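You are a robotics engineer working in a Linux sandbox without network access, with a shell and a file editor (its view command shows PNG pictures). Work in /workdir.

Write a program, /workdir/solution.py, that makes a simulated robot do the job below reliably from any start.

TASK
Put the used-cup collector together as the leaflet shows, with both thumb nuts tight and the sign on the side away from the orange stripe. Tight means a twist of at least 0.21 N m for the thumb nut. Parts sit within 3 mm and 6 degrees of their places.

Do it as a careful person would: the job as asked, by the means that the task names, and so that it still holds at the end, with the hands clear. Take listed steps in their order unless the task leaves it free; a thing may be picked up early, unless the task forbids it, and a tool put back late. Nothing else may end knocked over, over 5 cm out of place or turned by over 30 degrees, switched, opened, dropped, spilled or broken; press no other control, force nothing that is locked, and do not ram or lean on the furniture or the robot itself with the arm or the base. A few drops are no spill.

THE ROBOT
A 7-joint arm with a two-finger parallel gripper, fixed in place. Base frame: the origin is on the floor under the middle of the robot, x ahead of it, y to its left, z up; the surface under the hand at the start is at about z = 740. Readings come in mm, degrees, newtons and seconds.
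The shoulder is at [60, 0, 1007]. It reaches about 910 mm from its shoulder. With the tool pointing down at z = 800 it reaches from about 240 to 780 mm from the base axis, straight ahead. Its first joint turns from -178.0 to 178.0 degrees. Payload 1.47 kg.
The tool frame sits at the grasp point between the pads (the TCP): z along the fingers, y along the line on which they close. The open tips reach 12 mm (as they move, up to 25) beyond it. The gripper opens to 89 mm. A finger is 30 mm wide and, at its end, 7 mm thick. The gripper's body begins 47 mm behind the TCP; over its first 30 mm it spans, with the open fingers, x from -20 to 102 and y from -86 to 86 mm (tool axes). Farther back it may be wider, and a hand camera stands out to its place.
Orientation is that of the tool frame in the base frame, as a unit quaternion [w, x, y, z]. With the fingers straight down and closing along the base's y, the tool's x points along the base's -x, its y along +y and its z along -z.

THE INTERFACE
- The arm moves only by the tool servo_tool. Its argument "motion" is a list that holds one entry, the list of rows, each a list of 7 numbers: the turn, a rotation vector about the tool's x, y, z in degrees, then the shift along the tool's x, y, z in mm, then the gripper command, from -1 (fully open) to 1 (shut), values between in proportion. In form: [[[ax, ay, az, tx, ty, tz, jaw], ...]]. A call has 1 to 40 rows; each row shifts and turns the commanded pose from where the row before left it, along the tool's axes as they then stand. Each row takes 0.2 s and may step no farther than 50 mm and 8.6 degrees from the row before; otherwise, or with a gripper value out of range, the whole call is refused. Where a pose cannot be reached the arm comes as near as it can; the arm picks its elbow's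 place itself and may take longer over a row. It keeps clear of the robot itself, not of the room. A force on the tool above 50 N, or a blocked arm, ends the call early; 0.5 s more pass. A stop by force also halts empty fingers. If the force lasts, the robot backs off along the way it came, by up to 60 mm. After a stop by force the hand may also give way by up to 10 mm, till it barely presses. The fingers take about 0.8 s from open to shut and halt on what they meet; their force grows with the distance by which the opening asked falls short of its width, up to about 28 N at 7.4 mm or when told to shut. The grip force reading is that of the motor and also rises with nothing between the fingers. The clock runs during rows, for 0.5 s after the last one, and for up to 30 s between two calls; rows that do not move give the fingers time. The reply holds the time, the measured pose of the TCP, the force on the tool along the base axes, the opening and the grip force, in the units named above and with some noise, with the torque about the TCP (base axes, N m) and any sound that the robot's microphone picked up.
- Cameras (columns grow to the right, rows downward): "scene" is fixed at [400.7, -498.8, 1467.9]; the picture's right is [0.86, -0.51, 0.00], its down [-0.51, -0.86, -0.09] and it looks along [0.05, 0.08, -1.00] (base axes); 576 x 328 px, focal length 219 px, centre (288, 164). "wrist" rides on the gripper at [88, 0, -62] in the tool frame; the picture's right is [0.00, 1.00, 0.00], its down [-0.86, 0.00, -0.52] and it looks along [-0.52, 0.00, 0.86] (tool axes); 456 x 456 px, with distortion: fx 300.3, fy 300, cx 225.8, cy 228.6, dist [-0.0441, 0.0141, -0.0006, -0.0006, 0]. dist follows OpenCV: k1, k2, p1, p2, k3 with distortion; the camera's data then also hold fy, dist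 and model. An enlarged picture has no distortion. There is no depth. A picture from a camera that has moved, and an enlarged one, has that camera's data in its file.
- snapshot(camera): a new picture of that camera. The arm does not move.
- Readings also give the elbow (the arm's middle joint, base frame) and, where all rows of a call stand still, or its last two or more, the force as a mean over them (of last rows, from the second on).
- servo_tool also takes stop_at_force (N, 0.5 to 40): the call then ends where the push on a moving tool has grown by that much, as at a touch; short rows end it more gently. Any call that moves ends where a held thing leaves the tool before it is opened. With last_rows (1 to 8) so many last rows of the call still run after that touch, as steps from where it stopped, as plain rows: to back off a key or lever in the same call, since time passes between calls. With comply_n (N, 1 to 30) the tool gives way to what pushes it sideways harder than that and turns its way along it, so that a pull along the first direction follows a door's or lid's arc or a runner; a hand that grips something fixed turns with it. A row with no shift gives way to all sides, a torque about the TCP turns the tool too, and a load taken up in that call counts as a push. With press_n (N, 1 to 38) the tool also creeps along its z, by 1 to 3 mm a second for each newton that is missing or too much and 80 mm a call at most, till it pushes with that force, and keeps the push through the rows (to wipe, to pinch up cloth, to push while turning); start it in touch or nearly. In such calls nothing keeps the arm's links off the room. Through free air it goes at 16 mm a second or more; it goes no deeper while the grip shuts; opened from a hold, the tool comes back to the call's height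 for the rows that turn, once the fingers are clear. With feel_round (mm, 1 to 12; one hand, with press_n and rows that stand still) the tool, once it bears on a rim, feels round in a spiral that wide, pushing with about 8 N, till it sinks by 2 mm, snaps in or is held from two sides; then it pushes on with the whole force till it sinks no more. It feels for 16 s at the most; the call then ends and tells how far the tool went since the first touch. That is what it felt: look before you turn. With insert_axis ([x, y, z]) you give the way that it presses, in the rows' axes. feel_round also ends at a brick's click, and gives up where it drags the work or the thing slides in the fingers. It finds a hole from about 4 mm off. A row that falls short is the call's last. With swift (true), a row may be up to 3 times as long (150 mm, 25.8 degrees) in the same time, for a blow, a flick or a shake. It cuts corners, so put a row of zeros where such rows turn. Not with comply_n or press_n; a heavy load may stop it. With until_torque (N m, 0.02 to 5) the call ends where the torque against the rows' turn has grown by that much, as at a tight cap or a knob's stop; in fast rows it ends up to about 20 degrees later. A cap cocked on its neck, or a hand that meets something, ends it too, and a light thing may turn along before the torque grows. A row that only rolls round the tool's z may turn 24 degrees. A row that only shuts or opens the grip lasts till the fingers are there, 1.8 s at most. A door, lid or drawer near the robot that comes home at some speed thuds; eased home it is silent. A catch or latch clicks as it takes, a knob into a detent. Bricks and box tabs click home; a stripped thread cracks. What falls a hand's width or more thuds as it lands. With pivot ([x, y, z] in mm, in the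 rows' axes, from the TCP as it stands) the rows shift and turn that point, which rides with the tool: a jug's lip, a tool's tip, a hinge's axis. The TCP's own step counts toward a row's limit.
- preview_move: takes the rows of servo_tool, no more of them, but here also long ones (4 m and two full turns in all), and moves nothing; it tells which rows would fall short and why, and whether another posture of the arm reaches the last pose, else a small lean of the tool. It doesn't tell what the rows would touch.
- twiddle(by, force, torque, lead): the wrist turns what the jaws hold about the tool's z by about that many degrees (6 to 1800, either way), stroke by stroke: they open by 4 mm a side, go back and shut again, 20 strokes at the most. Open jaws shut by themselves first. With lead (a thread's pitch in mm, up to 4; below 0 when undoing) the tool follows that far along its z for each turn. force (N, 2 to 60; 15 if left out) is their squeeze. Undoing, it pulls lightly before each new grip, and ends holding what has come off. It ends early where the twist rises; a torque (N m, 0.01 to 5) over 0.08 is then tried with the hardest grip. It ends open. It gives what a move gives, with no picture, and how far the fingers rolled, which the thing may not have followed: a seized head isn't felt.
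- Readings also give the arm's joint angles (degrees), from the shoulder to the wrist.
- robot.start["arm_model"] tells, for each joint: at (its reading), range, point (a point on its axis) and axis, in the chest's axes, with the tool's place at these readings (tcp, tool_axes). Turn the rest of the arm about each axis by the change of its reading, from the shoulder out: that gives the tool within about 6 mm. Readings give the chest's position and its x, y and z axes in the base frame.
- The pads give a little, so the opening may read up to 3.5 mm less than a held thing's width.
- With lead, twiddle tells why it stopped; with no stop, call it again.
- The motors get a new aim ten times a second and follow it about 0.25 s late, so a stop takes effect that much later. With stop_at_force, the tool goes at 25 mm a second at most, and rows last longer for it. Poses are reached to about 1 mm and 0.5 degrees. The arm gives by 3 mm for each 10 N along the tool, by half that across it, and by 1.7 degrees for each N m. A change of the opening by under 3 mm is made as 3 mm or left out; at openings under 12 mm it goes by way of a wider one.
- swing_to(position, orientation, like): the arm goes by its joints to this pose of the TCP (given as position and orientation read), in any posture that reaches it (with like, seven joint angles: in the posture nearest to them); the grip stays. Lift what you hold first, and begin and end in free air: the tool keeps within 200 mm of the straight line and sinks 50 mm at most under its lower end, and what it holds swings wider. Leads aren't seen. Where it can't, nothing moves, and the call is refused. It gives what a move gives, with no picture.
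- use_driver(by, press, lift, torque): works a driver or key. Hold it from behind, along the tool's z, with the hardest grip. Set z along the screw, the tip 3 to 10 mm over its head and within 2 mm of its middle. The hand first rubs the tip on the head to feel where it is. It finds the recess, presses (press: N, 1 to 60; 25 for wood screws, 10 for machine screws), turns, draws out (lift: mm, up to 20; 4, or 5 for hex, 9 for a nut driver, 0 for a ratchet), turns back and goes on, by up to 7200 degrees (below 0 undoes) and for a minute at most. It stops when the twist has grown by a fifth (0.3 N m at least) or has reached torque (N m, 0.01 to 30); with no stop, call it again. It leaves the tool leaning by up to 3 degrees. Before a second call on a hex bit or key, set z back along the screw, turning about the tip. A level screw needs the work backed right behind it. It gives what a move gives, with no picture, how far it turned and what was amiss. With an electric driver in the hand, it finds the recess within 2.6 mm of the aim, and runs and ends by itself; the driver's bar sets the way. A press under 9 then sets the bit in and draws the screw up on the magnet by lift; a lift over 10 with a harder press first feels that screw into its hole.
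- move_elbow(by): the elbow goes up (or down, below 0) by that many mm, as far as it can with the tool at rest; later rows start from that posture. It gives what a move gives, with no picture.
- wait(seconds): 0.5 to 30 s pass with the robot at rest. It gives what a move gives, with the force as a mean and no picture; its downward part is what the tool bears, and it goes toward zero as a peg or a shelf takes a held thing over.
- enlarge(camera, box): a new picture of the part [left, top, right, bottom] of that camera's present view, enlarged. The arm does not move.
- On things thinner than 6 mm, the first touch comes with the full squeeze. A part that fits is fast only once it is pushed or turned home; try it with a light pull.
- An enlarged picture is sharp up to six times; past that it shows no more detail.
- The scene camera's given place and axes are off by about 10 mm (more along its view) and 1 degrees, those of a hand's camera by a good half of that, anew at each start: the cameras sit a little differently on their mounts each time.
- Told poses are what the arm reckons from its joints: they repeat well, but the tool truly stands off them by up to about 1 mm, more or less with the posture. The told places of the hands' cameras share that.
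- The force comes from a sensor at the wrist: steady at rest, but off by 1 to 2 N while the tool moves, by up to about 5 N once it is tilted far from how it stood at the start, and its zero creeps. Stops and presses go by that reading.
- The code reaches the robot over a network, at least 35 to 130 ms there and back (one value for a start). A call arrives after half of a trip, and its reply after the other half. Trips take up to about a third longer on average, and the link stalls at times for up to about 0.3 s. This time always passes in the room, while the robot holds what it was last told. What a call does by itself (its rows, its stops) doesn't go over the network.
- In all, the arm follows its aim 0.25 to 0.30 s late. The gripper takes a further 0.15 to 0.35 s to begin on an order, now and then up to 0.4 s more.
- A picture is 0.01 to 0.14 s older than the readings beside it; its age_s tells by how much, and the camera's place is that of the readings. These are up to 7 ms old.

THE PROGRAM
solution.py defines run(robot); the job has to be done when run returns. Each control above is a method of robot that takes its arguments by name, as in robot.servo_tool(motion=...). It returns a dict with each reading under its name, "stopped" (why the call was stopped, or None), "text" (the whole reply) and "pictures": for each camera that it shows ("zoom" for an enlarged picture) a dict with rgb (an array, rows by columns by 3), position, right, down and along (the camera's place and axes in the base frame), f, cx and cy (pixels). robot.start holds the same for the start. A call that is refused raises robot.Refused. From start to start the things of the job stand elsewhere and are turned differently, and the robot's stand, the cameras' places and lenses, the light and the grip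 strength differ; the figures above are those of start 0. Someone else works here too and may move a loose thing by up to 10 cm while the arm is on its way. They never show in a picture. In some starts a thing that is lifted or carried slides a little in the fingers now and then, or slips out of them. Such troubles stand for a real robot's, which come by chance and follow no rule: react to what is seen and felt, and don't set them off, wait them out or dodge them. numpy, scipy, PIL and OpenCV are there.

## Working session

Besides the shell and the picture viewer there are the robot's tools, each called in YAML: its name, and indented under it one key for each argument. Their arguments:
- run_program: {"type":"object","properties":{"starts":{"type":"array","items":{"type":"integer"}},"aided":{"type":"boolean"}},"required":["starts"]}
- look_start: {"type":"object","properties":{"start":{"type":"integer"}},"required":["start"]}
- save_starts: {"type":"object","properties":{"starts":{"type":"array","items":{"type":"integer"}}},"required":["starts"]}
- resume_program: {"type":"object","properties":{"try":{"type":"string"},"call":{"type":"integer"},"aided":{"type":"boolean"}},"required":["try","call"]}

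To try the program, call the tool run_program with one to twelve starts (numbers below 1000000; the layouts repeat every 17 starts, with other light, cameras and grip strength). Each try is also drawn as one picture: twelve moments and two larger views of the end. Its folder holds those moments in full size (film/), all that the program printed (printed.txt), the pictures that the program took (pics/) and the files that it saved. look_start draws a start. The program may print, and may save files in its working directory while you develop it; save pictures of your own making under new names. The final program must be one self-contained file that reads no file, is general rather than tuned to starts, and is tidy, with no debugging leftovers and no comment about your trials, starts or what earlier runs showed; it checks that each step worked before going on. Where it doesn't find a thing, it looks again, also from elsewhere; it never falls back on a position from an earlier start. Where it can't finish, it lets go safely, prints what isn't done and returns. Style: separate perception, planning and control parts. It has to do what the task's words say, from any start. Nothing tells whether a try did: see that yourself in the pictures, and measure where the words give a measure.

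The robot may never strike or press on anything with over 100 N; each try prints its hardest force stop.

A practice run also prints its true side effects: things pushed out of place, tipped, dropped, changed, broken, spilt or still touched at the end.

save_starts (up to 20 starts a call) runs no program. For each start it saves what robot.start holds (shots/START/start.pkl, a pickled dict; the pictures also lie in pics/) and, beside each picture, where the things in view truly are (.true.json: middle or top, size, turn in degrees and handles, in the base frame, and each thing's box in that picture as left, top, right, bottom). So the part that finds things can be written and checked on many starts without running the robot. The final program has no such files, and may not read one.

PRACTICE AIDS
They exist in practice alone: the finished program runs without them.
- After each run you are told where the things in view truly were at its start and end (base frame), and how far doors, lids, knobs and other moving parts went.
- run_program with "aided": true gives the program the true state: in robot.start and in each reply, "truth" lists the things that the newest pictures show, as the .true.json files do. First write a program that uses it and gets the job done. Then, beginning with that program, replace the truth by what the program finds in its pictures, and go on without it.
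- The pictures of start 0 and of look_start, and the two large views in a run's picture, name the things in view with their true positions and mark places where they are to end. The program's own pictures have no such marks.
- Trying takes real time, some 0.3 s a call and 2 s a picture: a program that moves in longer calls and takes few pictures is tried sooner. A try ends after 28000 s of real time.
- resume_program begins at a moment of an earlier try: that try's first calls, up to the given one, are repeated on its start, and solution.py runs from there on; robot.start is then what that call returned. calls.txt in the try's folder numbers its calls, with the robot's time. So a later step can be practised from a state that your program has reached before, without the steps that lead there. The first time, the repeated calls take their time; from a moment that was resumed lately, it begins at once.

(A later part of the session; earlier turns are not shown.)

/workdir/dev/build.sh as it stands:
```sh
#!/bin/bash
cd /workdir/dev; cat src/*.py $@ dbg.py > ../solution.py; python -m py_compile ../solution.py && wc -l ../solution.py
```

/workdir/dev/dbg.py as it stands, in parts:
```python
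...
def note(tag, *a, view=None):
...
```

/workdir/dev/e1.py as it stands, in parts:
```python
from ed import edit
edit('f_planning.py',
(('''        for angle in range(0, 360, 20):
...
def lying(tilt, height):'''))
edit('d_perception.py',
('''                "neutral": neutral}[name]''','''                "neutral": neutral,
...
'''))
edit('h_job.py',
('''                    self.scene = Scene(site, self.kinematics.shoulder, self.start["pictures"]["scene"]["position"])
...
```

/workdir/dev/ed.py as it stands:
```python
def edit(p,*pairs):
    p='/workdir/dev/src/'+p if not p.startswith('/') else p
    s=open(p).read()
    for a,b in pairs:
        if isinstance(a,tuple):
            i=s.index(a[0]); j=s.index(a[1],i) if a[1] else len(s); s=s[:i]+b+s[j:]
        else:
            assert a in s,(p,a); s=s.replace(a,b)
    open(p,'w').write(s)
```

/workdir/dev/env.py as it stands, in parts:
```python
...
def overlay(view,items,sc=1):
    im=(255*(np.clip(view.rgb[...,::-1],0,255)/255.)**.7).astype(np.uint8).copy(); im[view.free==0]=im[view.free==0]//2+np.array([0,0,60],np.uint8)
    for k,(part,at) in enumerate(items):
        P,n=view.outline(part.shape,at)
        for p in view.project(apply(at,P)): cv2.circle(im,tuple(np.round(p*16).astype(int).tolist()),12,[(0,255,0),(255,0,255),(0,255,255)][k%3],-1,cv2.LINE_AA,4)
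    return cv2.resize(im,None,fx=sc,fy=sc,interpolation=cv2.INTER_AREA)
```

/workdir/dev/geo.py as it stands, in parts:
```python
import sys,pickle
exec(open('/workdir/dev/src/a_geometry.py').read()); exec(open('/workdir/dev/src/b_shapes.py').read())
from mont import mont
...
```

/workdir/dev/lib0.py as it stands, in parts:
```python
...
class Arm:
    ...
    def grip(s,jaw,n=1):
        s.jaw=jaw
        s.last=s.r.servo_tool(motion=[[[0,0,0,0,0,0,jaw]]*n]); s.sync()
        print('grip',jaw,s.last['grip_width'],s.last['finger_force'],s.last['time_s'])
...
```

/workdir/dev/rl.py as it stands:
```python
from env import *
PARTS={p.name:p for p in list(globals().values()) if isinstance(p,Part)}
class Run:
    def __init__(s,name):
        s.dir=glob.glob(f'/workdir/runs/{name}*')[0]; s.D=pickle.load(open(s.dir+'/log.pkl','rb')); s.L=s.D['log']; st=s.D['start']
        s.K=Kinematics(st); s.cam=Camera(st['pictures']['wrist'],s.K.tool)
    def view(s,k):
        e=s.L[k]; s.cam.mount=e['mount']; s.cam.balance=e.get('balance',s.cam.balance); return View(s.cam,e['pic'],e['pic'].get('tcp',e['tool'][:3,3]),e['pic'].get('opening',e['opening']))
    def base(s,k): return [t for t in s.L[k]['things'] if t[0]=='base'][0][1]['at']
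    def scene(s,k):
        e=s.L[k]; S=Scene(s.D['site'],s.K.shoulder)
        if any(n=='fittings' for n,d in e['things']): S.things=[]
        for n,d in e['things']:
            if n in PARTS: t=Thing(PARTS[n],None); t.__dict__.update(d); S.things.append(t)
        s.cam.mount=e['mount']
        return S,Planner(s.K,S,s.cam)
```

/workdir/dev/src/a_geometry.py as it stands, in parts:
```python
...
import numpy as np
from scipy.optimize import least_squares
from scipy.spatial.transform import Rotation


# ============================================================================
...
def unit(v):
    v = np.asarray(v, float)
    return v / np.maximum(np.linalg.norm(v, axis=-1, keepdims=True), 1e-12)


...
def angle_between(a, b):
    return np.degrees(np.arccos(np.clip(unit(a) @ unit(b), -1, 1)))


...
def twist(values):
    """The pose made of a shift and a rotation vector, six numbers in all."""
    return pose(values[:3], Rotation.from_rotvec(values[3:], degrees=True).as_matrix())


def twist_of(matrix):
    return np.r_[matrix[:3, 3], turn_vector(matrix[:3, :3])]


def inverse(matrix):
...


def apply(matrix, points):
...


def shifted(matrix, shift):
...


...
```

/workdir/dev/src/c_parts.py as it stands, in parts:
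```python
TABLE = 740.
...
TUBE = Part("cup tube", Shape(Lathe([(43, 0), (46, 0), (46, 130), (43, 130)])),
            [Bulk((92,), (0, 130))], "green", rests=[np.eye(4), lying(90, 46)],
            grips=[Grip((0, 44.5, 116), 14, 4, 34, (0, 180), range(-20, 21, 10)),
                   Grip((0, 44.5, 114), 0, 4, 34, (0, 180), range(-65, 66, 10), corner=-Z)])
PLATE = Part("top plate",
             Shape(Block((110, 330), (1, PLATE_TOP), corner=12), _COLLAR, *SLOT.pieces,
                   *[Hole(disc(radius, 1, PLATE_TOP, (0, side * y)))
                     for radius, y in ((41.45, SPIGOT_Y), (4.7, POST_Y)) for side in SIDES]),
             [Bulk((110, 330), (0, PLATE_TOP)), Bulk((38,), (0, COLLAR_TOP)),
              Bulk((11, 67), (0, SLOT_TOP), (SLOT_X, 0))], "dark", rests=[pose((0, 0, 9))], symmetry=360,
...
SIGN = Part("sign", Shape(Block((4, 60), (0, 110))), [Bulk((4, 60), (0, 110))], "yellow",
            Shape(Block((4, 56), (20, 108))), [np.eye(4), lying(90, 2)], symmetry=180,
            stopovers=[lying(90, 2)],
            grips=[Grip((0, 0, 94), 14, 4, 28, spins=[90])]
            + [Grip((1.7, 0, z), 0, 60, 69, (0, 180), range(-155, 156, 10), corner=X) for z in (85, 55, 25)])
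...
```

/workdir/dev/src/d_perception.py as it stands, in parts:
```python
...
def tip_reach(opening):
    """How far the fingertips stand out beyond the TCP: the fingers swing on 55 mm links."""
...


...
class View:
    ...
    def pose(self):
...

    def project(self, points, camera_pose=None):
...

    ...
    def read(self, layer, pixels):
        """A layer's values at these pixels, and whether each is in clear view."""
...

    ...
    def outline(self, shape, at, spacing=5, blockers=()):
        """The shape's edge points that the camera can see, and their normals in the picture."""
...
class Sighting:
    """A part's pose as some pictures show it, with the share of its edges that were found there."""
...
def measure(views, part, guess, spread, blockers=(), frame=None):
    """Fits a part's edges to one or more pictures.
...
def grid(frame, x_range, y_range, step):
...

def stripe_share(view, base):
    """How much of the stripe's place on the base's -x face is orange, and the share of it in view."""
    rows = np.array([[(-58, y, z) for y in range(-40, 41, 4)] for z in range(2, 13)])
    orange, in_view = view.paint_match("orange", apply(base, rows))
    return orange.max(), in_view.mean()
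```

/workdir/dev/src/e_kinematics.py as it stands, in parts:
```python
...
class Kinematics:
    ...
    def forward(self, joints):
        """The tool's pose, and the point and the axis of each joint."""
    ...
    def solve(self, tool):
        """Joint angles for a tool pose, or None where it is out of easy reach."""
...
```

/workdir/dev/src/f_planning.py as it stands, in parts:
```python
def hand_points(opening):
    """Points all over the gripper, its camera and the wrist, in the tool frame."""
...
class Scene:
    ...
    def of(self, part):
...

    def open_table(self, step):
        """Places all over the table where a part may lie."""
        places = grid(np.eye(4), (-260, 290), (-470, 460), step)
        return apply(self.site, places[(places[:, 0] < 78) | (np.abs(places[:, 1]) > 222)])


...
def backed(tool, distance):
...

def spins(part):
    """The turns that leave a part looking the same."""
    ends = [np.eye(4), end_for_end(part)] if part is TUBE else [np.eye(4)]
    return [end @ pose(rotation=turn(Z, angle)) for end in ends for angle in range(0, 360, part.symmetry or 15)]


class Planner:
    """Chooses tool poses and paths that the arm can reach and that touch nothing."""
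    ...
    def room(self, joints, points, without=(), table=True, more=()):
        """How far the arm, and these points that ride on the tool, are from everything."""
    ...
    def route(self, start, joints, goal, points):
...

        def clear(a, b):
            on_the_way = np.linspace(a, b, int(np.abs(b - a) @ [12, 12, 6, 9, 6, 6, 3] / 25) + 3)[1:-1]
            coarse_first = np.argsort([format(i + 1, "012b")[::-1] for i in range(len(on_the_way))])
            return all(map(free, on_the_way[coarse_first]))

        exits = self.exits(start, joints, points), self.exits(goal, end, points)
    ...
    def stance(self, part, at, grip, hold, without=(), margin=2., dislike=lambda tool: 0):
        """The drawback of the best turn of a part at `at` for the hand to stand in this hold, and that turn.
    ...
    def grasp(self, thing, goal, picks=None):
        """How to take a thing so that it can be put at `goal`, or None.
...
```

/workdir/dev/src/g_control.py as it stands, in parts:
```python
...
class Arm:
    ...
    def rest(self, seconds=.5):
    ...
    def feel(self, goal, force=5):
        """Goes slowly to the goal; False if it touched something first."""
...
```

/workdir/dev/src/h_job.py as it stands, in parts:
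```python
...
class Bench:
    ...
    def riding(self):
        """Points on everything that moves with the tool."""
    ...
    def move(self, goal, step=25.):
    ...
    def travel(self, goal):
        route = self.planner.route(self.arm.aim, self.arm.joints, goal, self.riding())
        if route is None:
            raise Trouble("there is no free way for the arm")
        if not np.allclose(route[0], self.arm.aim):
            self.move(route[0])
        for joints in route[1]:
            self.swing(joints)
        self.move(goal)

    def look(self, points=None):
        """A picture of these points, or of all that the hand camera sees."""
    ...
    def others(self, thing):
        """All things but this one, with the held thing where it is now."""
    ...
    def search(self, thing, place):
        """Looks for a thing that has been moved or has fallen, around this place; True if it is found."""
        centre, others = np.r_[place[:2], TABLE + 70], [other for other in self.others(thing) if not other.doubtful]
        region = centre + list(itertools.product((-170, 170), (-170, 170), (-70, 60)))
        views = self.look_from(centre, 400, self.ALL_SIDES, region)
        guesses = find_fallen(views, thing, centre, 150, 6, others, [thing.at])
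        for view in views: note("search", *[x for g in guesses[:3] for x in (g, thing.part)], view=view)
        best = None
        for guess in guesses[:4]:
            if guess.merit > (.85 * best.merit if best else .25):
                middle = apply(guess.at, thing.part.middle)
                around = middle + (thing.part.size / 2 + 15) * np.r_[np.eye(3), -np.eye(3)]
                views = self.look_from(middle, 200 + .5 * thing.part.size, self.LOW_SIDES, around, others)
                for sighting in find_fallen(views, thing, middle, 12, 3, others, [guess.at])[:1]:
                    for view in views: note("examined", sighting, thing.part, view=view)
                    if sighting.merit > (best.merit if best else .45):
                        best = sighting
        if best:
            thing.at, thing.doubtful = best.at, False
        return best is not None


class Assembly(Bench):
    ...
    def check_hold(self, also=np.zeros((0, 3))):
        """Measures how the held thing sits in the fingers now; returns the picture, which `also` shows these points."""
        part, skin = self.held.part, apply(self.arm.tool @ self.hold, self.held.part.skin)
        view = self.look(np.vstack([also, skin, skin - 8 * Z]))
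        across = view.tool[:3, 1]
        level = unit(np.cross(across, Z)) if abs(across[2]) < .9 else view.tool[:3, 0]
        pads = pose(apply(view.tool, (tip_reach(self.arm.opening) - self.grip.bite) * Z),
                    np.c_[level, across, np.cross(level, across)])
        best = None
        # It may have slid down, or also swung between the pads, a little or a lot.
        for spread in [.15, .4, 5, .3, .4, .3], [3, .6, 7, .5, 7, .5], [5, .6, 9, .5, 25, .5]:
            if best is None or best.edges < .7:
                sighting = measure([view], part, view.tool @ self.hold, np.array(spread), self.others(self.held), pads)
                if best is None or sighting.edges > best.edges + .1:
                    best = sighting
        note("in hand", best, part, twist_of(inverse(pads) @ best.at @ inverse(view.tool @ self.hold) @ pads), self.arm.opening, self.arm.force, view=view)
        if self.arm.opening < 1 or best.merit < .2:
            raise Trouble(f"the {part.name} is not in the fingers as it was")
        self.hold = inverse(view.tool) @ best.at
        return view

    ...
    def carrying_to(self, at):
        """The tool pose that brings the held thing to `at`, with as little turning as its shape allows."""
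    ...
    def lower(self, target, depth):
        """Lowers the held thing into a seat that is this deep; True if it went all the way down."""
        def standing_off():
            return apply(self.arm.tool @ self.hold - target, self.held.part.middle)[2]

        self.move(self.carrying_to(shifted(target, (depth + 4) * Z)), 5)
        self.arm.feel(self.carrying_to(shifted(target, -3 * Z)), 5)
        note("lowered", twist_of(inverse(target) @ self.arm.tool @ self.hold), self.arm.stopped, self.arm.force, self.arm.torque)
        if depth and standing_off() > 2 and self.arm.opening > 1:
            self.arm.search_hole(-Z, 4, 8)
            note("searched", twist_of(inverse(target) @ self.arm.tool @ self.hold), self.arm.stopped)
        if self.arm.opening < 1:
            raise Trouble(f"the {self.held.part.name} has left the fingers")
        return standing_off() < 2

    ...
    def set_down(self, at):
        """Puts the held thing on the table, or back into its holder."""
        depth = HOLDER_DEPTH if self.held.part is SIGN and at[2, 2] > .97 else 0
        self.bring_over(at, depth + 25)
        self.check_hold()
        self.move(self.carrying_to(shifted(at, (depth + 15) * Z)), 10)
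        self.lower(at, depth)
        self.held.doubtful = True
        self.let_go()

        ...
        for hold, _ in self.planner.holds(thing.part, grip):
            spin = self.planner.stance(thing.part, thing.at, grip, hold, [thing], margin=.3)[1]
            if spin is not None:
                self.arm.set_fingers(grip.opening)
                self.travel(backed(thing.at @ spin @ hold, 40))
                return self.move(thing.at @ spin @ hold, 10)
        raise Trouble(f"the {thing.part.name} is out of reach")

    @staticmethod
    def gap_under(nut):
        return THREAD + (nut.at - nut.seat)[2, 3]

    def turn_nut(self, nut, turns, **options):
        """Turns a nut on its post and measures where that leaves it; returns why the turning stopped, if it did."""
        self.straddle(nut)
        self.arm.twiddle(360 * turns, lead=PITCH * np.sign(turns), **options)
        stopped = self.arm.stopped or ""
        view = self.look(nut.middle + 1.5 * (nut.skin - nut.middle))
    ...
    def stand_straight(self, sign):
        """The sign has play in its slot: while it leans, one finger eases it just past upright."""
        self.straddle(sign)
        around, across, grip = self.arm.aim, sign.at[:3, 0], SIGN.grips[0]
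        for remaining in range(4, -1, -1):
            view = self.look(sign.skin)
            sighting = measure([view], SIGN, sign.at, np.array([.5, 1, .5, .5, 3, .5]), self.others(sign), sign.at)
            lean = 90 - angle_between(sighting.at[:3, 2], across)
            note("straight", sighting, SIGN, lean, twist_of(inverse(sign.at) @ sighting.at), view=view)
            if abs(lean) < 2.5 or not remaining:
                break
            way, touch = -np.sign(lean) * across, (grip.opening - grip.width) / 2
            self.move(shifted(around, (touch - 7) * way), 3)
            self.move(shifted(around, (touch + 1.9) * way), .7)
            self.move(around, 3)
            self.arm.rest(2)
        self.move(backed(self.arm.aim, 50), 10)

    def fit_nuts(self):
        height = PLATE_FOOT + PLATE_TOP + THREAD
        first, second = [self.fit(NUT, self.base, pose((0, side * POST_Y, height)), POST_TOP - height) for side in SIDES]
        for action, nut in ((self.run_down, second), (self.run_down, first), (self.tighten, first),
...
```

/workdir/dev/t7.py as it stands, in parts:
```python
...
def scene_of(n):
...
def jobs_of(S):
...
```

View /tmp/m.png

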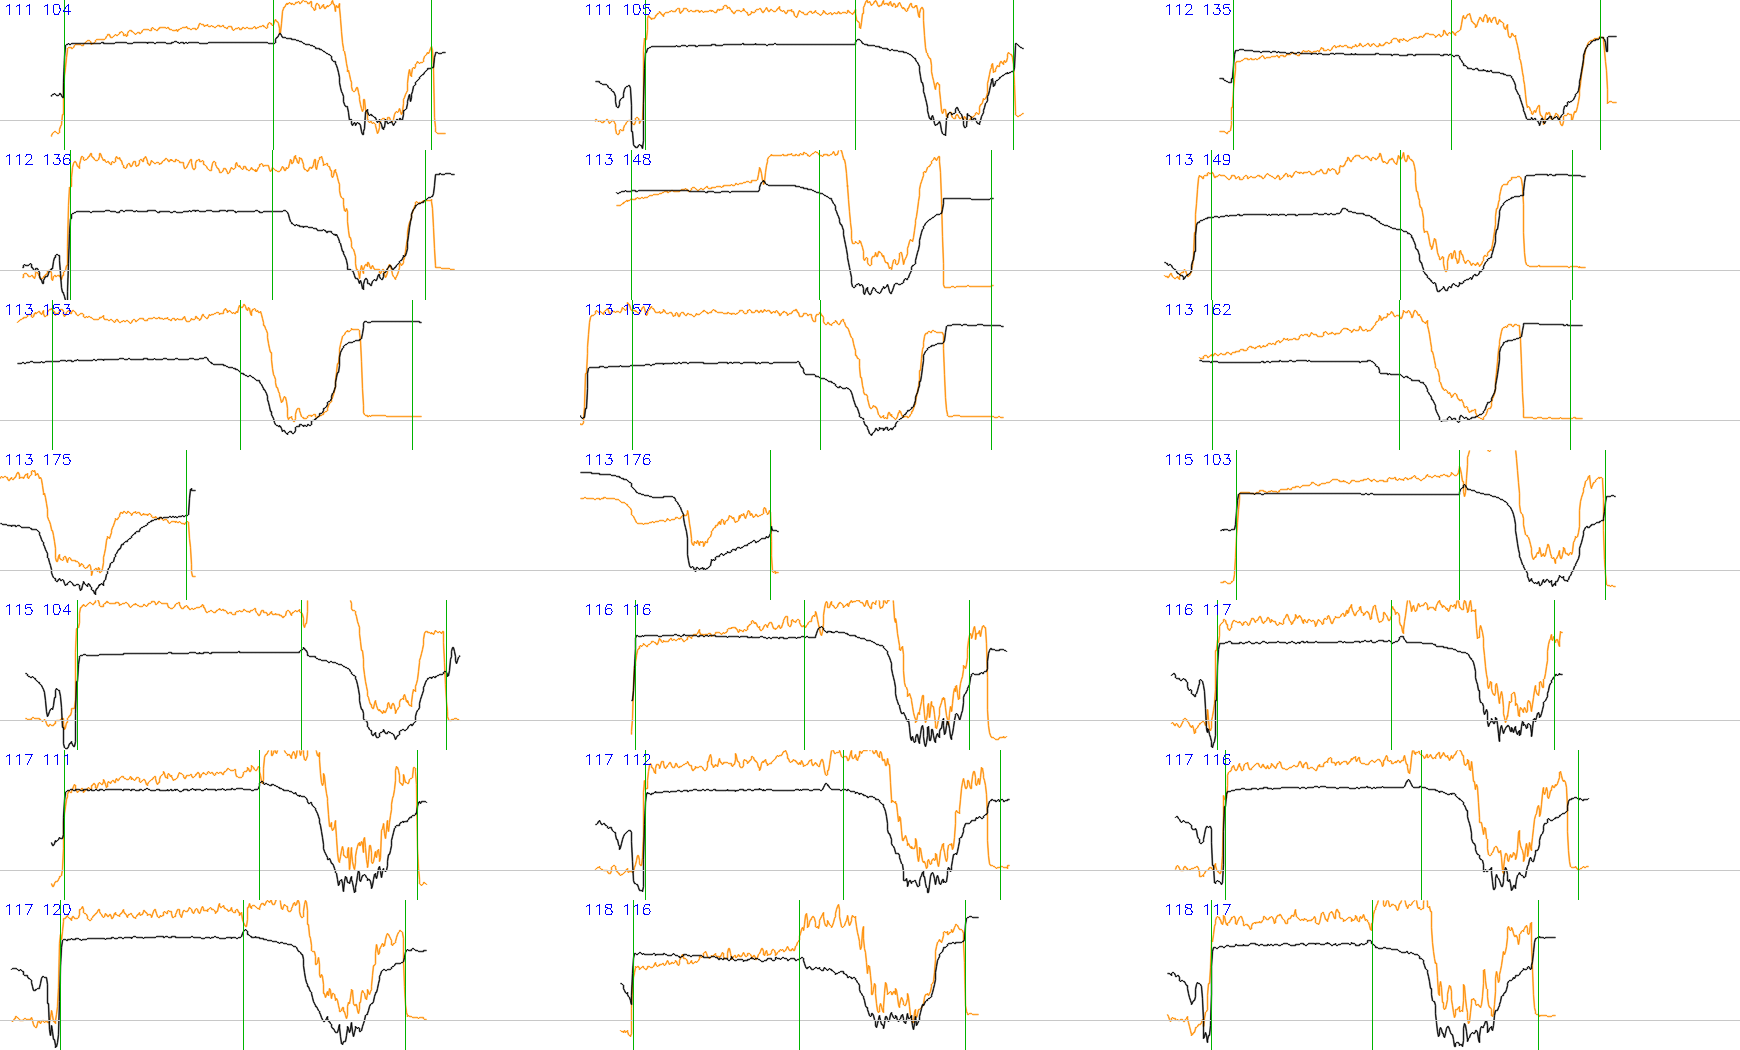

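```bash
cd /workdir/dev; cat > e2.py <<'EOF'
from ed import edit
edit('a_geometry.py',('from scipy.optimize import least_squares\n','from scipy.optimize import least_squares\nfrom scipy.sparse import csgraph, csr_matrix\nfrom scipy.spatial import KDTree\n'))
edit('d_perception.py',
('''def stripe_share(''','''def sign_by_its_ends(view, at, pads):
    """The pose of a sign that shows edge on between the pads, from where its yellow begins and ends."""
    corners = apply(at, [(0, y, z) for y in (-30, 30) for z in (0, 110)])
    ends = max(itertools.combinations(corners, 2), key=lambda pair: np.linalg.norm(np.subtract(*view.project(pair))))
    inward = unit(np.diff(view.project(ends), axis=0)) * [[1], [-1]]
    tried = np.array(list(itertools.product(range(-3, 4), [0], np.arange(-25, 25, .5), [0], np.arange(-12, 12, .2), [0])))
    turns = Rotation.from_rotvec(tried[:, 3:], degrees=True).as_matrix()
    pixels = view.project(apply(pads, apply(inverse(pads), ends) @ turns.transpose(0, 2, 1) + tried[:, None, :3]))
    yellowness = np.log((view.rgb[..., 1] + 4) / (view.rgb[..., 2] + 4)).clip(0, .7)
    steps = np.mean([side * view.read(yellowness, pixels + side * distance * inward)[0]
                     for side in SIDES for distance in (1, 2, 3, 5)], 0)
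    merit = steps.sum(1) - .01 * ((tried / [1, 1, 10, 1, 3, 1]) ** 2).sum(1)
    return pads @ twist(tried[merit.argmax()]) @ inverse(pads) @ at


def stripe_share('''))
edit('f_planning.py',
('''        def clear(a, b):
            on_the_way = np.linspace(a, b, int(np.abs(b - a) @ [12, 12, 6, 9, 6, 6, 3] / 25) + 3)[1:-1]
            coarse_first = np.argsort([format(i + 1, "012b")[::-1] for i in range(len(on_the_way))])
            return all(map(free, on_the_way[coarse_first]))
''','''        def clear(a, b):
            return all(map(free, postures_between(a, b)))
'''),
('''def spins(part):''','''def postures_between(a, b):
    """Postures all along the swing from a to b, the coarse steps first."""
    postures = np.linspace(a, b, int(np.abs(b - a) @ [12, 12, 6, 9, 6, 6, 3] / 25) + 3)[1:-1]
    return postures[np.argsort([format(i + 1, "012b")[::-1] for i in range(len(postures))])]


def cheapest_way(count, pairs, costs, place_free, leg_free):
    """The cheapest way from place 0 to place 1 by the legs `pairs`, or None. Only likely ways are checked."""
    costs = costs.copy()
    while True:
        legs = np.isfinite(costs)
        graph = csr_matrix((costs[legs], pairs[legs].T), (count, count))
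        onward, way = csgraph.dijkstra(graph, False, 1, return_predecessors=True)[1], [0]
        while way[-1] > 1 or len(way) == 1:
            way.append(int(onward[way[-1]]))
        if way[-1] < 0:
            return None
        closed = np.isin(pairs, [place for place in way[1:-1] if not place_free(place)]).any(1)
        for leg in () if closed.any() else map(sorted, zip(way, way[1:])):
            closed |= not leg_free(*leg) and (pairs == leg).all(1)
        if not closed.any():
            return way
        costs[closed] = np.inf


def spins(part):'''),
('''    def open_table(self, step):''','''    def hazard(self, part, places):
        """How bad it is if a part falls from these places: the worse the higher, over a tube, and near an edge."""
        x, y, height = np.moveaxis(apply(inverse(self.site), places), -1, 0)
        hazard = 1 + height / 50 + 3 * (x < -190) + 3 * (np.abs(y) > 400)
        for tube in self.of(TUBE) if part not in (TUBE, PLATE) else ():
            aside = np.linalg.norm((places - tube.middle)[..., :2], axis=-1)
            hazard += 20 * tube.upright * np.clip((80 - aside) / 35, 0, 1)
        return hazard

    def open_table(self, step):'''),
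('''    @staticmethod
    def holds(''','''    def low_route(self, start, joints, goal, points, part, hold):
        """Like `route`, for a held part: by short swings, and where it comes to the least harm if it slips out."""
        end = self.kinematics.solve(goal)
        if end is None:
            return None

        def underside(tool):
            return np.r_[apply(tool @ hold, part.middle)[:2], apply(tool, points)[:, 2].min()]

        def distances(place):
            return np.linalg.norm((place - ends)[:, :2], axis=1)

        def free(posture):
            near_ends = rooms - 2 + .1 * np.linalg.norm(underside(self.kinematics.forward(posture)[0]) - ends, axis=1)
            return self.room(posture, points) > min(17, *near_ends)

        @functools.cache
        def posture_at(i):
            """The hand turns on the way, and is through with that before the last stretch."""
            gone, left = np.maximum(distances(places[i]) - [20, 110], [0, 1e-3])
            tool = self.kinematics.forward(joints + gone / (gone + left) * (end - joints))[0]
            posture = (joints, end)[i] if i < 2 else self.kinematics.solve(shifted(tool, places[i] - underside(tool)))
            return posture if i < 2 or posture is not None and free(posture) else None

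        @functools.cache
        def leg_free(i, j):
            return all(map(free, postures_between(posture_at(i), posture_at(j))))

        ends = np.array([underside(start), underside(goal)])
        rooms = np.array([self.room(posture, points) for posture in (joints, end)])
        spots = [spot for spot in grid(pose(ends[1], self.scene.site[:3, :3]), (-420, 421), (-700, 701), 35)
                 if distances(spot).sum() < distances(ends[0]).sum() + 240]
        heights = [ends[1, 2]] + [TABLE + h for h in (40, 60, 95, 135, 170, 205, 250) if abs(TABLE + h - ends[1, 2]) > 8]
        places = np.vstack([ends, [(*spot[:2], height) for spot in [ends[0]] + spots for height in heights]])
        pairs = KDTree(places).query_pairs(120, output_type="ndarray")
        a, b = places[pairs[:, 0]], places[pairs[:, 1]]
        costs = np.linalg.norm(b - a, axis=1) * self.scene.hazard(part, np.linspace(a, b, 5)).mean(0) + 40
        way = cheapest_way(len(places), pairs, costs, lambda i: posture_at(i) is not None, leg_free)
        return way and (start, [posture_at(i) for i in way[1:]])

    @staticmethod
    def holds('''))
edit('h_job.py',
('''        route = self.planner.route(self.arm.aim, self.arm.joints, goal, self.riding())
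''','''        task = self.arm.aim, self.arm.joints, goal, self.riding()
        route = self.held and self.planner.low_route(*task, self.held.part, self.hold) or self.planner.route(*task)
'''),
('''skin, skin - 8 * Z]))''','''skin, skin - 18 * Z]))'''),
(('''        best = None
        # It may have slid''','''                if best is None or sighting.edges > best.edges + .1'''),
'''        # It may have slid down, or also swung between the pads, a little or a lot.
        spreads = [.15, .4, 5, .3, .4, .3], [3, .6, 7, .5, 7, .5], [5, .6, 9, .5, 25, .5]
        best, guess = None, view.tool @ self.hold
        if part is SIGN and self.grip.corner is None:
            spreads, guess = [[0, .6, 0, .5, 0, .5]], sign_by_its_ends(view, guess, pads)
        for spread in spreads:
            if best is None or best.edges < .7:
                sighting = measure([view], part, guess, np.array(spread), self.others(self.held), pads)
'''),
('''        self.move(self.carrying_to(shifted(target, (depth + 4) * Z)), 5)
        self.arm.feel(self.carrying_to(shifted(target, -3 * Z)), 5)
''','''        self.move(self.carrying_to(shifted(target, max(standing_off(), depth + 6) * Z)), 5)
        self.arm.feel(self.carrying_to(shifted(target, -3 * Z)), 5)
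'''),
('''        self.move(self.carrying_to(shifted(at, (depth + 15) * Z)), 10)
        self.lower(at, depth)''','''        self.lower(at, depth)'''),
)
EOF
python e2.py; cat > t21.py <<'EOF'
from rl import *
for d in sorted(glob.glob('/workdir/runs/035_*')):
    R=Run(d.split('/')[-1])
    for k,e in enumerate(R.L):
        if e['tag']=='in hand' and e['items'][0][0]=='sign' and e['grip']==0:
            v=R.view(k); at=v.tool@e['hold']; across=v.tool[:3,1]; level=unit(np.cross(across,Z))
            pads=pose(apply(v.tool,(tip_reach(4)-14)*Z),np.c_[level,across,np.cross(level,across)])
            t0=time.time(); g=sign_by_its_ends(v,at,pads); s=measure([v],SIGN,g,np.array([0,.6,0,.5,0,.5]),(),pads)
            print(d[-3:],k,twist_of(inverse(pads)@s.at@inverse(at)@pads),'%.2f %.2f %.1fs'%(s.edges,s.merit,time.time()-t0))
EOF
python t21.py
cat > t22.py <<'EOF'
from t7 import *
for n in map(int,sys.argv[1:]):
    S,K,cam=scene_of(n); P=Planner(K,S,cam); B=S.site; print('layout',n)
    for (th,seat),depth in zip(jobs_of(S),(8,12,12,23,9.5,9.5,38,11,14)):
        g,h,sp0=P.grasp(th,seat); p=th.part; h=sp0@h
        tool=shifted(th.at@h,40*Z); d,spin=P.stance(p,seat,g,inverse(sp0)@h,[th]); h0=inverse(sp0)@h; t2=shifted(seat@spin@h0,(depth+18)*Z)
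        pts=np.vstack([hand_points(g.width),apply(inverse(h0),p.skin)])
        S.things.remove(th); q=K.solve(tool); t0=time.time(); r=P.low_route(tool,q,t2,pts,p,inverse(h0)); S.things.append(th); th.at=seat; th.loose=False
        def w(q):
            T=K.forward(q)[0]; m=apply(inverse(B)@T@inverse(h0),p.middle); return '(%d,%d,%d|%d)'%(m[0],m[1],apply(T,pts)[:,2].min()-740,q[6])
        print('  ',p.name[-6:],'%.0fs'%(time.time()-t0),r and ' '.join(map(w,[q]+r[1])),flush=True)
EOF
python t22.py 11 0
```

```text
111 104 [ 0.   -0.32  0.    0.01  0.4  -0.14] 0.82 0.82 0.3s
111 105 [-1.    0.11  1.    0.03 -0.   -0.06] 0.78 0.78 0.3s
112 135 [ 1.   -0.49  0.5   0.19  1.   -0.13] 0.89 0.89 0.3s
112 136 [-0.   -0.04 -2.    0.11  1.4   0.19] 0.86 0.86 0.3s
113 148 [ -0.     0.06 -14.    -0.27   0.6   -0.51] 0.88 0.88 0.3s
113 149 [ -0.    -0.16 -15.5   -0.02   2.6   -0.3 ] 0.88 0.88 0.3s
113 153 [  0.    -0.14 -16.5   -0.04   0.     0.28] 0.81 0.81 0.3s
113 157 [ -1.    -0.04 -11.     0.05  10.8   -0.25] 0.93 0.93 0.3s
113 162 [  0.     0.12 -16.5    0.13   1.2   -0.11] 0.91 0.91 0.3s
113 175 [ 0.    0.09  1.   -0.14 -1.8  -0.57] 0.82 0.82 0.2s
113 176 [-1.   -0.05  3.   -0.05 -0.4   0.07] 0.34 0.34 0.2s
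115 103 [ 0.    0.25  0.   -0.04 -0.    0.35] 0.96 0.96 0.2s
115 104 [-0.    0.18  0.5  -0.01  0.8   0.35] 0.91 0.91 0.2s
116 116 [-0.   -0.2  -1.5   0.14  2.6   0.09] 0.87 0.87 0.2s
116 117 [ -0.     0.12 -19.     0.1   -2.8    0.02] 0.75 0.75 0.2s
117 111 [0.   0.35 0.5  0.13 1.   0.4 ] 0.90 0.90 0.3s
117 112 [ 0.    0.12 -3.5  -0.02 -0.4   0.22] 0.89 0.89 0.3s
117 116 [-0.    0.01 -4.    0.04  0.2  -0.01] 0.88 0.88 0.2s
117 120 [-1.    0.03 -3.   -0.03 -0.6  -0.01] 0.90 0.90 0.2s
118 116 [ 1.   -0.11 -1.    0.13  0.2   0.35] 0.84 0.84 0.2s
118 117 [ 0.    0.21 -4.5  -0.06  0.6   0.45] 0.87 0.87 0.2s
119 111 [ 0.    0.21 -0.5  -0.05  0.2  -0.1 ] 0.95 0.95 0.2s
119 112 [-1.    0.09  0.5   0.04 -0.    0.08] 0.90 0.90 0.2s
layout 11
   bottle 1s (6,-217,39|35) (-105,-174,39|69) (-105,-139,39|82) (-70,-69,59|119) (0,0,39|129)
   p tube 1s (-143,251,39|-69) (-140,162,44|-24) (-105,58,60|59) (-105,-11,59|98) (-70,-81,44|104) (0,-81,43|106)
   p tube 2s (37,364,39|122) (0,256,43|135) (-70,186,43|142) (-70,116,44|135) (-35,81,43|128) (0,81,43|128)
    plate 2s (-166,0,49|-101) (-140,0,134|-99) (-105,0,170|-96) (-70,0,184|-96) (0,0,184|-95)
   mb nut 1s (-55,-225,39|44) (-55,-225,134|44) (0,-181,184|-55) (0,-146,184|-52)
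   mb nut 3s (-137,-333,39|122) (-139,-237,40|113) (-139,-132,40|105) (-140,-28,39|105) (-140,77,95|118) (-105,147,170|126) (-35,182,185|129) (0,147,185|123)
   funnel 3s (-31,-314,39|-22) (-35,-279,39|-10) (-70,-244,40|15) (-140,-209,39|35) (-140,-139,59|67) (-105,-69,135|110) (-70,-34,169|123) (-35,0,184|129) (0,0,184|129)
   rainer 4s (94,-348,39|119) (34,-279,39|59) (-70,-244,40|1) (-105,-209,94|-17) (-105,-139,134|-44) (-105,-69,170|-66) (-70,0,215|-66) (0,0,215|-65)
   sign 3s (-94,-335,39|44) (-25,-279,39|53) (9,-244,59|58) (79,-209,134|65) (79,-104,134|74) (79,-34,169|81) (44,0,181|85)
layout 0
   bottle 1s (17,-232,39|85) (-70,-174,39|93) (-105,-69,39|109) (-35,0,39|122) (0,0,39|123)
   p tube 1s (-164,253,39|91) (-140,162,44|44) (-105,57,60|-26) (-105,-46,44|-79) (-35,-81,43|-81) (0,-81,44|-79)
   p tube 2s (93,315,39|-56) (0,256,43|54) (-70,186,44|120) (-70,116,44|127) (-35,81,43|121) (0,81,43|121)
    plate 4s (-164,15,49|76) (-164,15,169|76) (-105,0,184|-104) (0,0,184|-101)
   mb nut 1s (-60,-241,40|35) (-60,-241,94|35) (-35,-181,184|-62) (0,-146,184|-57)
   mb nut 2s (-179,-195,39|38) (-175,-132,59|27) (-175,-27,94|2) (-140,77,134|-15) (-70,146,169|-22) (-35,181,185|-18) (0,146,184|-23)
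   funnel 7s (35,-381,38|1) (34,-349,59|-4) (0,-244,59|-69) (-105,-209,94|-94) (-105,-139,134|-115) (-70,-34,169|-135) (-35,0,183|-131) (0,0,183|-130)
   rainer 2s (-156,-270,39|127) (-140,-174,39|114) (-140,-104,94|106) (-105,-34,170|100) (-70,0,215|106) (0,0,215|108)
   sign 3s (-93,-334,39|41) (-25,-279,39|49) (9,-244,59|54) (79,-209,134|61) (79,-104,134|70) (79,-34,169|76) (44,0,181|79)
```

```bash
cd /workdir/dev; python - <<'EOF'
from ed import edit
edit('h_job.py',('skin, skin - 18 * Z]))','skin + 5 * Z, skin - 18 * Z]))'))
edit('f_planning.py',
('''the worse the higher, over a tube, and near an edge."""''','''the worse the higher, and by an edge, the leaflet or a tube."""'''),
('''3 * (x < -190) + 3 * (np.abs(y) > 400)''','''3 * (x < -190) + 3 * (np.abs(y) > 400) + 8 * (x > 30) * (np.abs(y) < 260)'''))
from rl import *
R=Run('035_start113'); k=176; e=R.L[k]
v=R.view(k); at=v.tool@e['hold']; across=v.tool[:3,1]; level=unit(np.cross(across,Z))
pads=pose(apply(v.tool,(tip_reach(4)-14)*Z),np.c_[level,across,np.cross(level,across)])
g=sign_by_its_ends(v,at,pads); s=measure([v],SIGN,g,np.array([0,.6,0,.5,0,.5]),(),pads)
cv2.imwrite('/tmp/m.png',np.hstack([overlay(v,[(SIGN,x)]) for x in (e['items'][0][1],g,s.at)]))
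print(Sighting([v],SIGN,g,()).edges, s.edges, len(v.outline(SIGN.shape,g)[0]), s.in_view)
EOF
```

```text
0.35485886203964084 0.33690003329864743 125 0.344
```

View /tmp/m.png

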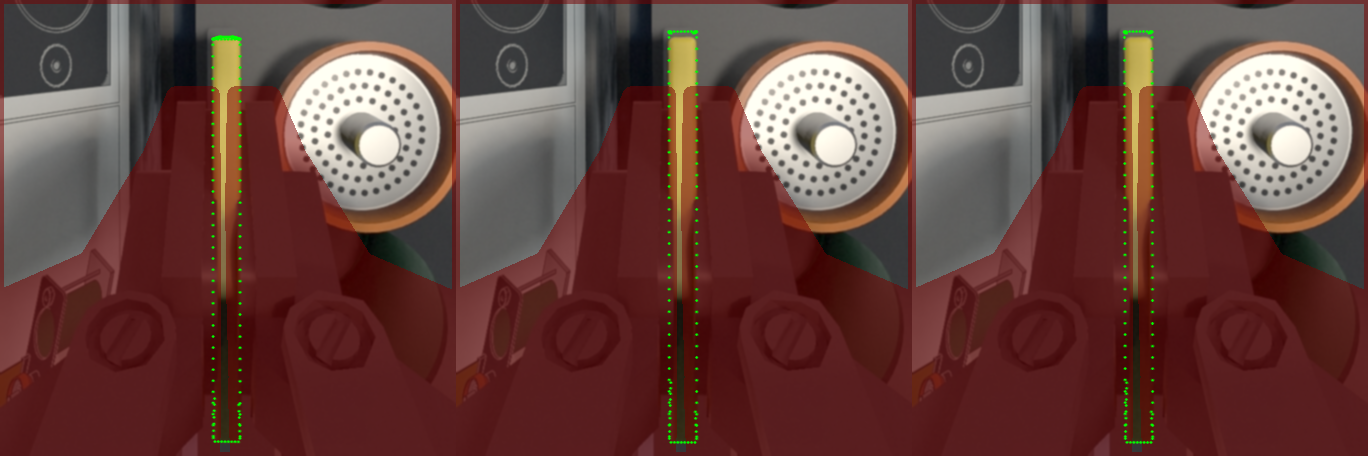

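```bash
cd /workdir/dev; python - <<'EOF'
from ed import edit
edit('d_perception.py',
(('''    corners = apply(at, [(0, y, z) for y in (-30, 30)''','''    yellowness = np.log'''),
'''    corners = apply(inverse(pads) @ at, [(0, y, z) for y in (-30, 30) for z in (0, 110)])
    tried = np.array(list(itertools.product(range(-3, 4), [0], np.arange(-25, 25, .5), [0], np.arange(-12, 12, .2), [0])))
    turns = Rotation.from_rotvec(tried[:, 3:], degrees=True).as_matrix()
    pixels = view.project(apply(pads, corners @ turns.transpose(0, 2, 1) + tried[:, None, :3]))
    ends = np.take_along_axis(pixels, pixels[..., 1:].argsort(1)[:, [0, -1]], 1)  # the uppermost and the lowest
    inward = np.array([[0, 1], [0, -1]])
'''),("view.read(yellowness, pixels + side","view.read(yellowness, ends + side"))
EOF
python t21.py | grep -E "^11[36]"; ./build.sh; grep -hE "TROUBLE|dropped|stopover|pushed|whole" ../runs/035*/notes.txt | cut -c1-150; grep -h "collector:" ../runs/035*/notes.txt | awk '{print $4}' | sort | uniq -c | paste -sd' '; grep -h "still there" ../runs/035*/notes.txt | awk '{print $7}' | sort | uniq -c | paste -sd' ';  grep -h straight ../runs/035*/notes.txt | cut -c1-100
```

```text
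113 148 [ -0.     0.06 -14.    -0.27   0.6   -0.51] 0.88 0.88 0.3s
113 149 [ -0.    -0.16 -15.5   -0.02   2.6   -0.3 ] 0.88 0.88 0.3s
113 153 [  0.    -0.14 -16.5   -0.04   0.     0.28] 0.81 0.81 0.3s
113 157 [ -1.    -0.04 -11.     0.05  10.8   -0.25] 0.93 0.93 0.3s
113 162 [  0.     0.12 -16.5    0.13   1.2   -0.11] 0.91 0.91 0.3s
113 175 [ 0.    0.09  1.   -0.14 -1.8  -0.57] 0.82 0.82 0.2s
113 176 [-0.   -1.09  1.5  -1.48 -1.4   0.3 ] 0.82 0.82 0.3s
116 116 [-0.   -0.2  -1.5   0.14  2.6   0.09] 0.87 0.87 0.3s
116 117 [ -0.     0.12 -19.     0.1   -2.8    0.02] 0.75 0.75 0.3s
2077 ../solution.py
21/98 whole: base m0.33 e0.57 v0.18 at[-0.9  1.2 -0.1] tilt0.0
34/129 whole: base m0.57 e0.79 v0.22 at[ 0.3 -0.  -0. ] tilt0.0
48/161 whole: base m0.00 e0.00 v0.00 at[0. 0. 0.] tilt0.0
19/94 TROUBLE: the arm was stopped on its way (stopped in row 7: the held thing left the tool; the commanded pose is now the measured one)
20/97 dropped: cup tube [ 18.33 311.12 309.7 ]
60/210 whole: base m0.00 e0.00 v0.00 at[0. 0. 0.] tilt0.0
69/238 TROUBLE: the arm was stopped on its way (the held thing left the tool; the commanded pose is now the measured one)
70/241 dropped: thumb nut [ -52.61 -203.31  231.33]
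87/308 whole: base m0.30 e0.69 v0.13 at[-0.3 -0.6 -0.1] tilt0.0
98/339 whole: base m0.74 e0.74 v0.33 at[-0.3  0.1  0.2] tilt0.0
31/131 TROUBLE: the arm was stopped on its way (the held thing left the tool; the commanded pose is now the measured one)
32/134 dropped: cup tube [ 63.03 176.03 307.71]
76/297 whole: base m0.53 e0.89 v0.18 at[0.2 0.  0.1] tilt0.0
90/332 whole: base m0.00 e0.00 v0.00 at[0. 0. 0.] tilt0.0
101/363 whole: base m0.36 e0.52 v0.21 at[-0.1  0.7  0. ] tilt0.0
161/567 TROUBLE: the sign does not go in
178/632 whole: base m0.79 e0.79 v0.30 at[-0.4  0.4 -0.3] tilt0.1
46/166 whole: base m0.00 e0.00 v0.00 at[0. 0. 0.] tilt0.0
57/197 whole: base m0.77 e0.77 v0.39 at[-0. -0.  0.] tilt0.0
21/98 whole: base m0.38 e0.63 v0.18 at[ 0.5  0.2 -0. ] tilt0.0
34/129 whole: base m0.73 e0.73 v0.30 at[-0.   1.5 -0.1] tilt0.1
48/160 whole: base m0.00 e0.00 v0.00 at[0. 0. 0.] tilt0.0
59/191 whole: base m0.61 e0.61 v0.35 at[ 0.4 -0.2 -0.1] tilt0.0
85/306 TROUBLE: the drain funnel is not where it was
33/129 whole: base m0.42 e0.80 v0.16 at[ 1.  -0.6  0.1] tilt0.0
47/160 whole: base m0.00 e0.00 v0.00 at[0. 0. 0.] tilt0.0
52/166 whole: base m0.00 e0.00 v0.00 at[0. 0. 0.] tilt0.0
74/229 whole: base m0.43 e0.50 v0.25 at[-0.1  0.3 -0.1] tilt0.0
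8/64 TROUBLE: the arm was stopped on its way (the held thing left the tool; the commanded pose is now the measured one)
9/67 dropped: drain bottle [ -55.1  -125.41  233.63]
34/154 whole: base m0.29 e0.48 v0.18 at[ 0.2 -0.2  0. ] tilt0.0
60/216 whole: base m0.00 e0.00 v0.00 at[0. 0. 0.] tilt0.0
21/98 whole: base m0.69 e0.77 v0.27 at[-0.1  0.8 -0. ] tilt0.0
47/161 whole: base m0.00 e0.00 v0.00 at[0. 0. 0.] tilt0.0
93/346 whole: base m0.28 e0.74 v0.11 at[ 0.2 -0.3 -0. ] tilt0.0
      1 m0.62       2 m0.65       3 m0.66       2 m0.67       4 m0.68       2 m0.71       2 m0.72       1 m0.73       2 m0.74       4 m0.76       3 m0.77       9 m0.78       5 m0.79      11 m0.80       5 m0.81       3 m0.82       8 m0.83       4 m0.84       2 m0.85       4 m0.86       1 m0.88
      1 e0.67       1 e0.75       1 e0.76       1 e0.77       4 e0.79       1 e0.80       5 e0.81       2 e0.82       4 e0.83       3 e0.84       3 e0.85       4 e0.86       1 e0.87       3 e0.88       1 e0.89       5 e0.90       3 e0.91       3 e0.92       1 e0.93       3 e0.94       1 e0.95
110/392 straight: sign m0.83 e0.83 v0.81 at[ 45.9  -0.  150.2] tilt0.7 0.67 [ 0.41  0.19 -0.25  0.21
142/517 straight: sign m0.79 e0.79 v0.80 at[ 44.9   0.2 150.2] tilt3.8 3.82 [-0.47  0.07 -0.33  0.24
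143/523 straight: sign m0.80 e0.80 v0.75 at[ 45.7  -0.4 149.9] tilt3.8 -3.75 [ 0.31 -0.5  -0.62  0.1
144/529 straight: sign m0.80 e0.80 v0.78 at[ 45.3  -0.3 149.9] tilt2.5 -2.53 [-0.04 -0.38 -0.61  0.1
145/535 straight: sign m0.84 e0.84 v0.88 at[ 45.3   0.7 150.5] tilt1.7 1.71 [-0.04  0.61  0.05  0.11
183/645 straight: sign m0.87 e0.87 v0.81 at[ 45.2   0.5 150. ] tilt1.8 -1.97 [-0.2   0.61 -0.34 -0.1
110/391 straight: sign m0.85 e0.85 v0.78 at[ 45.8  -0.5 150. ] tilt3.8 -3.76 [ 0.18  0.3  -0.34  0.2
111/397 straight: sign m0.87 e0.87 v0.81 at[ 45.9  -1.3 150. ] tilt1.2 1.15 [ 0.32 -0.42 -0.4  -0.51
123/434 straight: sign m0.70 e0.70 v0.76 at[ 45.3  -0.8 149.3] tilt3.9 -4.08 [ 0.43 -0.73 -0.6   0.3
124/440 straight: sign m0.66 e0.66 v0.78 at[ 44.5  -0.3 149.4] tilt3.8 3.57 [-0.39 -0.27 -0.46  0.36
125/446 straight: sign m0.72 e0.72 v0.81 at[ 45.   -0.6 149.3] tilt2.0 -2.16 [ 0.05 -0.56 -0.56  0.5
126/419 straight: sign m0.74 e0.74 v0.77 at[ 45.2   1.1 150. ] tilt3.8 -3.99 [ 0.38  0.34 -0.46 -0.4
127/425 straight: sign m0.72 e0.72 v0.78 at[ 44.4   0.7 150.2] tilt4.0 3.75 [-0.45 -0.03 -0.26  0.05
128/431 straight: sign m0.77 e0.77 v0.81 at[ 44.9   0.5 150.2] tilt1.8 -1.98 [ 0.09 -0.25 -0.23  0. 
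122/447 straight: sign m0.67 e0.67 v0.79 at[ 44.   -0.6 149.4] tilt3.9 3.82 [-0.83 -0.47 -0.22  0.31
123/453 straight: sign m0.73 e0.73 v0.79 at[ 44.9  -1.1 149.2] tilt3.8 -3.85 [ 0.07 -0.91 -0.44  0.3
124/459 straight: sign m0.68 e0.68 v0.81 at[ 44.   -0.4 149.3] tilt3.9 3.83 [-0.8  -0.21 -0.34  0.19
125/465 straight: sign m0.75 e0.75 v0.76 at[ 45.1  -1.1 149.1] tilt3.8 -3.85 [ 0.31 -0.91 -0.56  0.5
126/471 straight: sign m0.70 e0.70 v0.81 at[ 43.8  -0.6 149.3] tilt3.9 3.84 [-0.96 -0.43 -0.32  0.28
117/419 straight: sign m0.83 e0.83 v0.80 at[ 46.3   0.4 149.4] tilt3.8 -3.82 [ 0.57  0.23 -0.39  0.1
118/425 straight: sign m0.83 e0.83 v0.81 at[ 45.8   0.  149.6] tilt1.5 1.31 [ 0.04 -0.13 -0.23 -0.51
```

```bash
cd /workdir/dev; python - <<'EOF'
from ed import edit
edit('h_job.py',
('[[0, .6, 0, .5, 0, .5]]','[[0, .4, 0, .25, 0, .4]]'),
(('''        around, across, grip = self.arm.aim''','''        self.move(backed(self.arm.aim, 50), 10)

    def fit_nuts'''),
'''        around, across, grip = self.arm.aim, sign.at[:3, 0], SIGN.grips[0]
        touch, past, pushed = (grip.opening - grip.width) / 2, dict.fromkeys(SIDES, 1.4), None
        for _ in range(9):
            view = self.look(sign.skin)
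            sighting = measure([view], SIGN, sign.at, np.array([.5, 1, .5, .5, 3, .5]), self.others(sign), sign.at)
            lean = 90 - angle_between(sighting.at[:3, 2], across)
            note("straight", sighting, SIGN, lean, past, view=view)
            if abs(lean) < 2.3:
                break
            way = -1 if lean > 0 else 1
            if pushed:
                past[pushed] += .35 if way == pushed else -.5  # it fell back, or went over
            self.move(shifted(around, (touch - 7) * way * across), 3)
            self.move(shifted(around, (touch + past[way]) * way * across), .7)
            self.move(around, 3)
            self.arm.rest(2)
            pushed = way
'''))
EOF
./build.sh
```

```text
2081 ../solution.py
```

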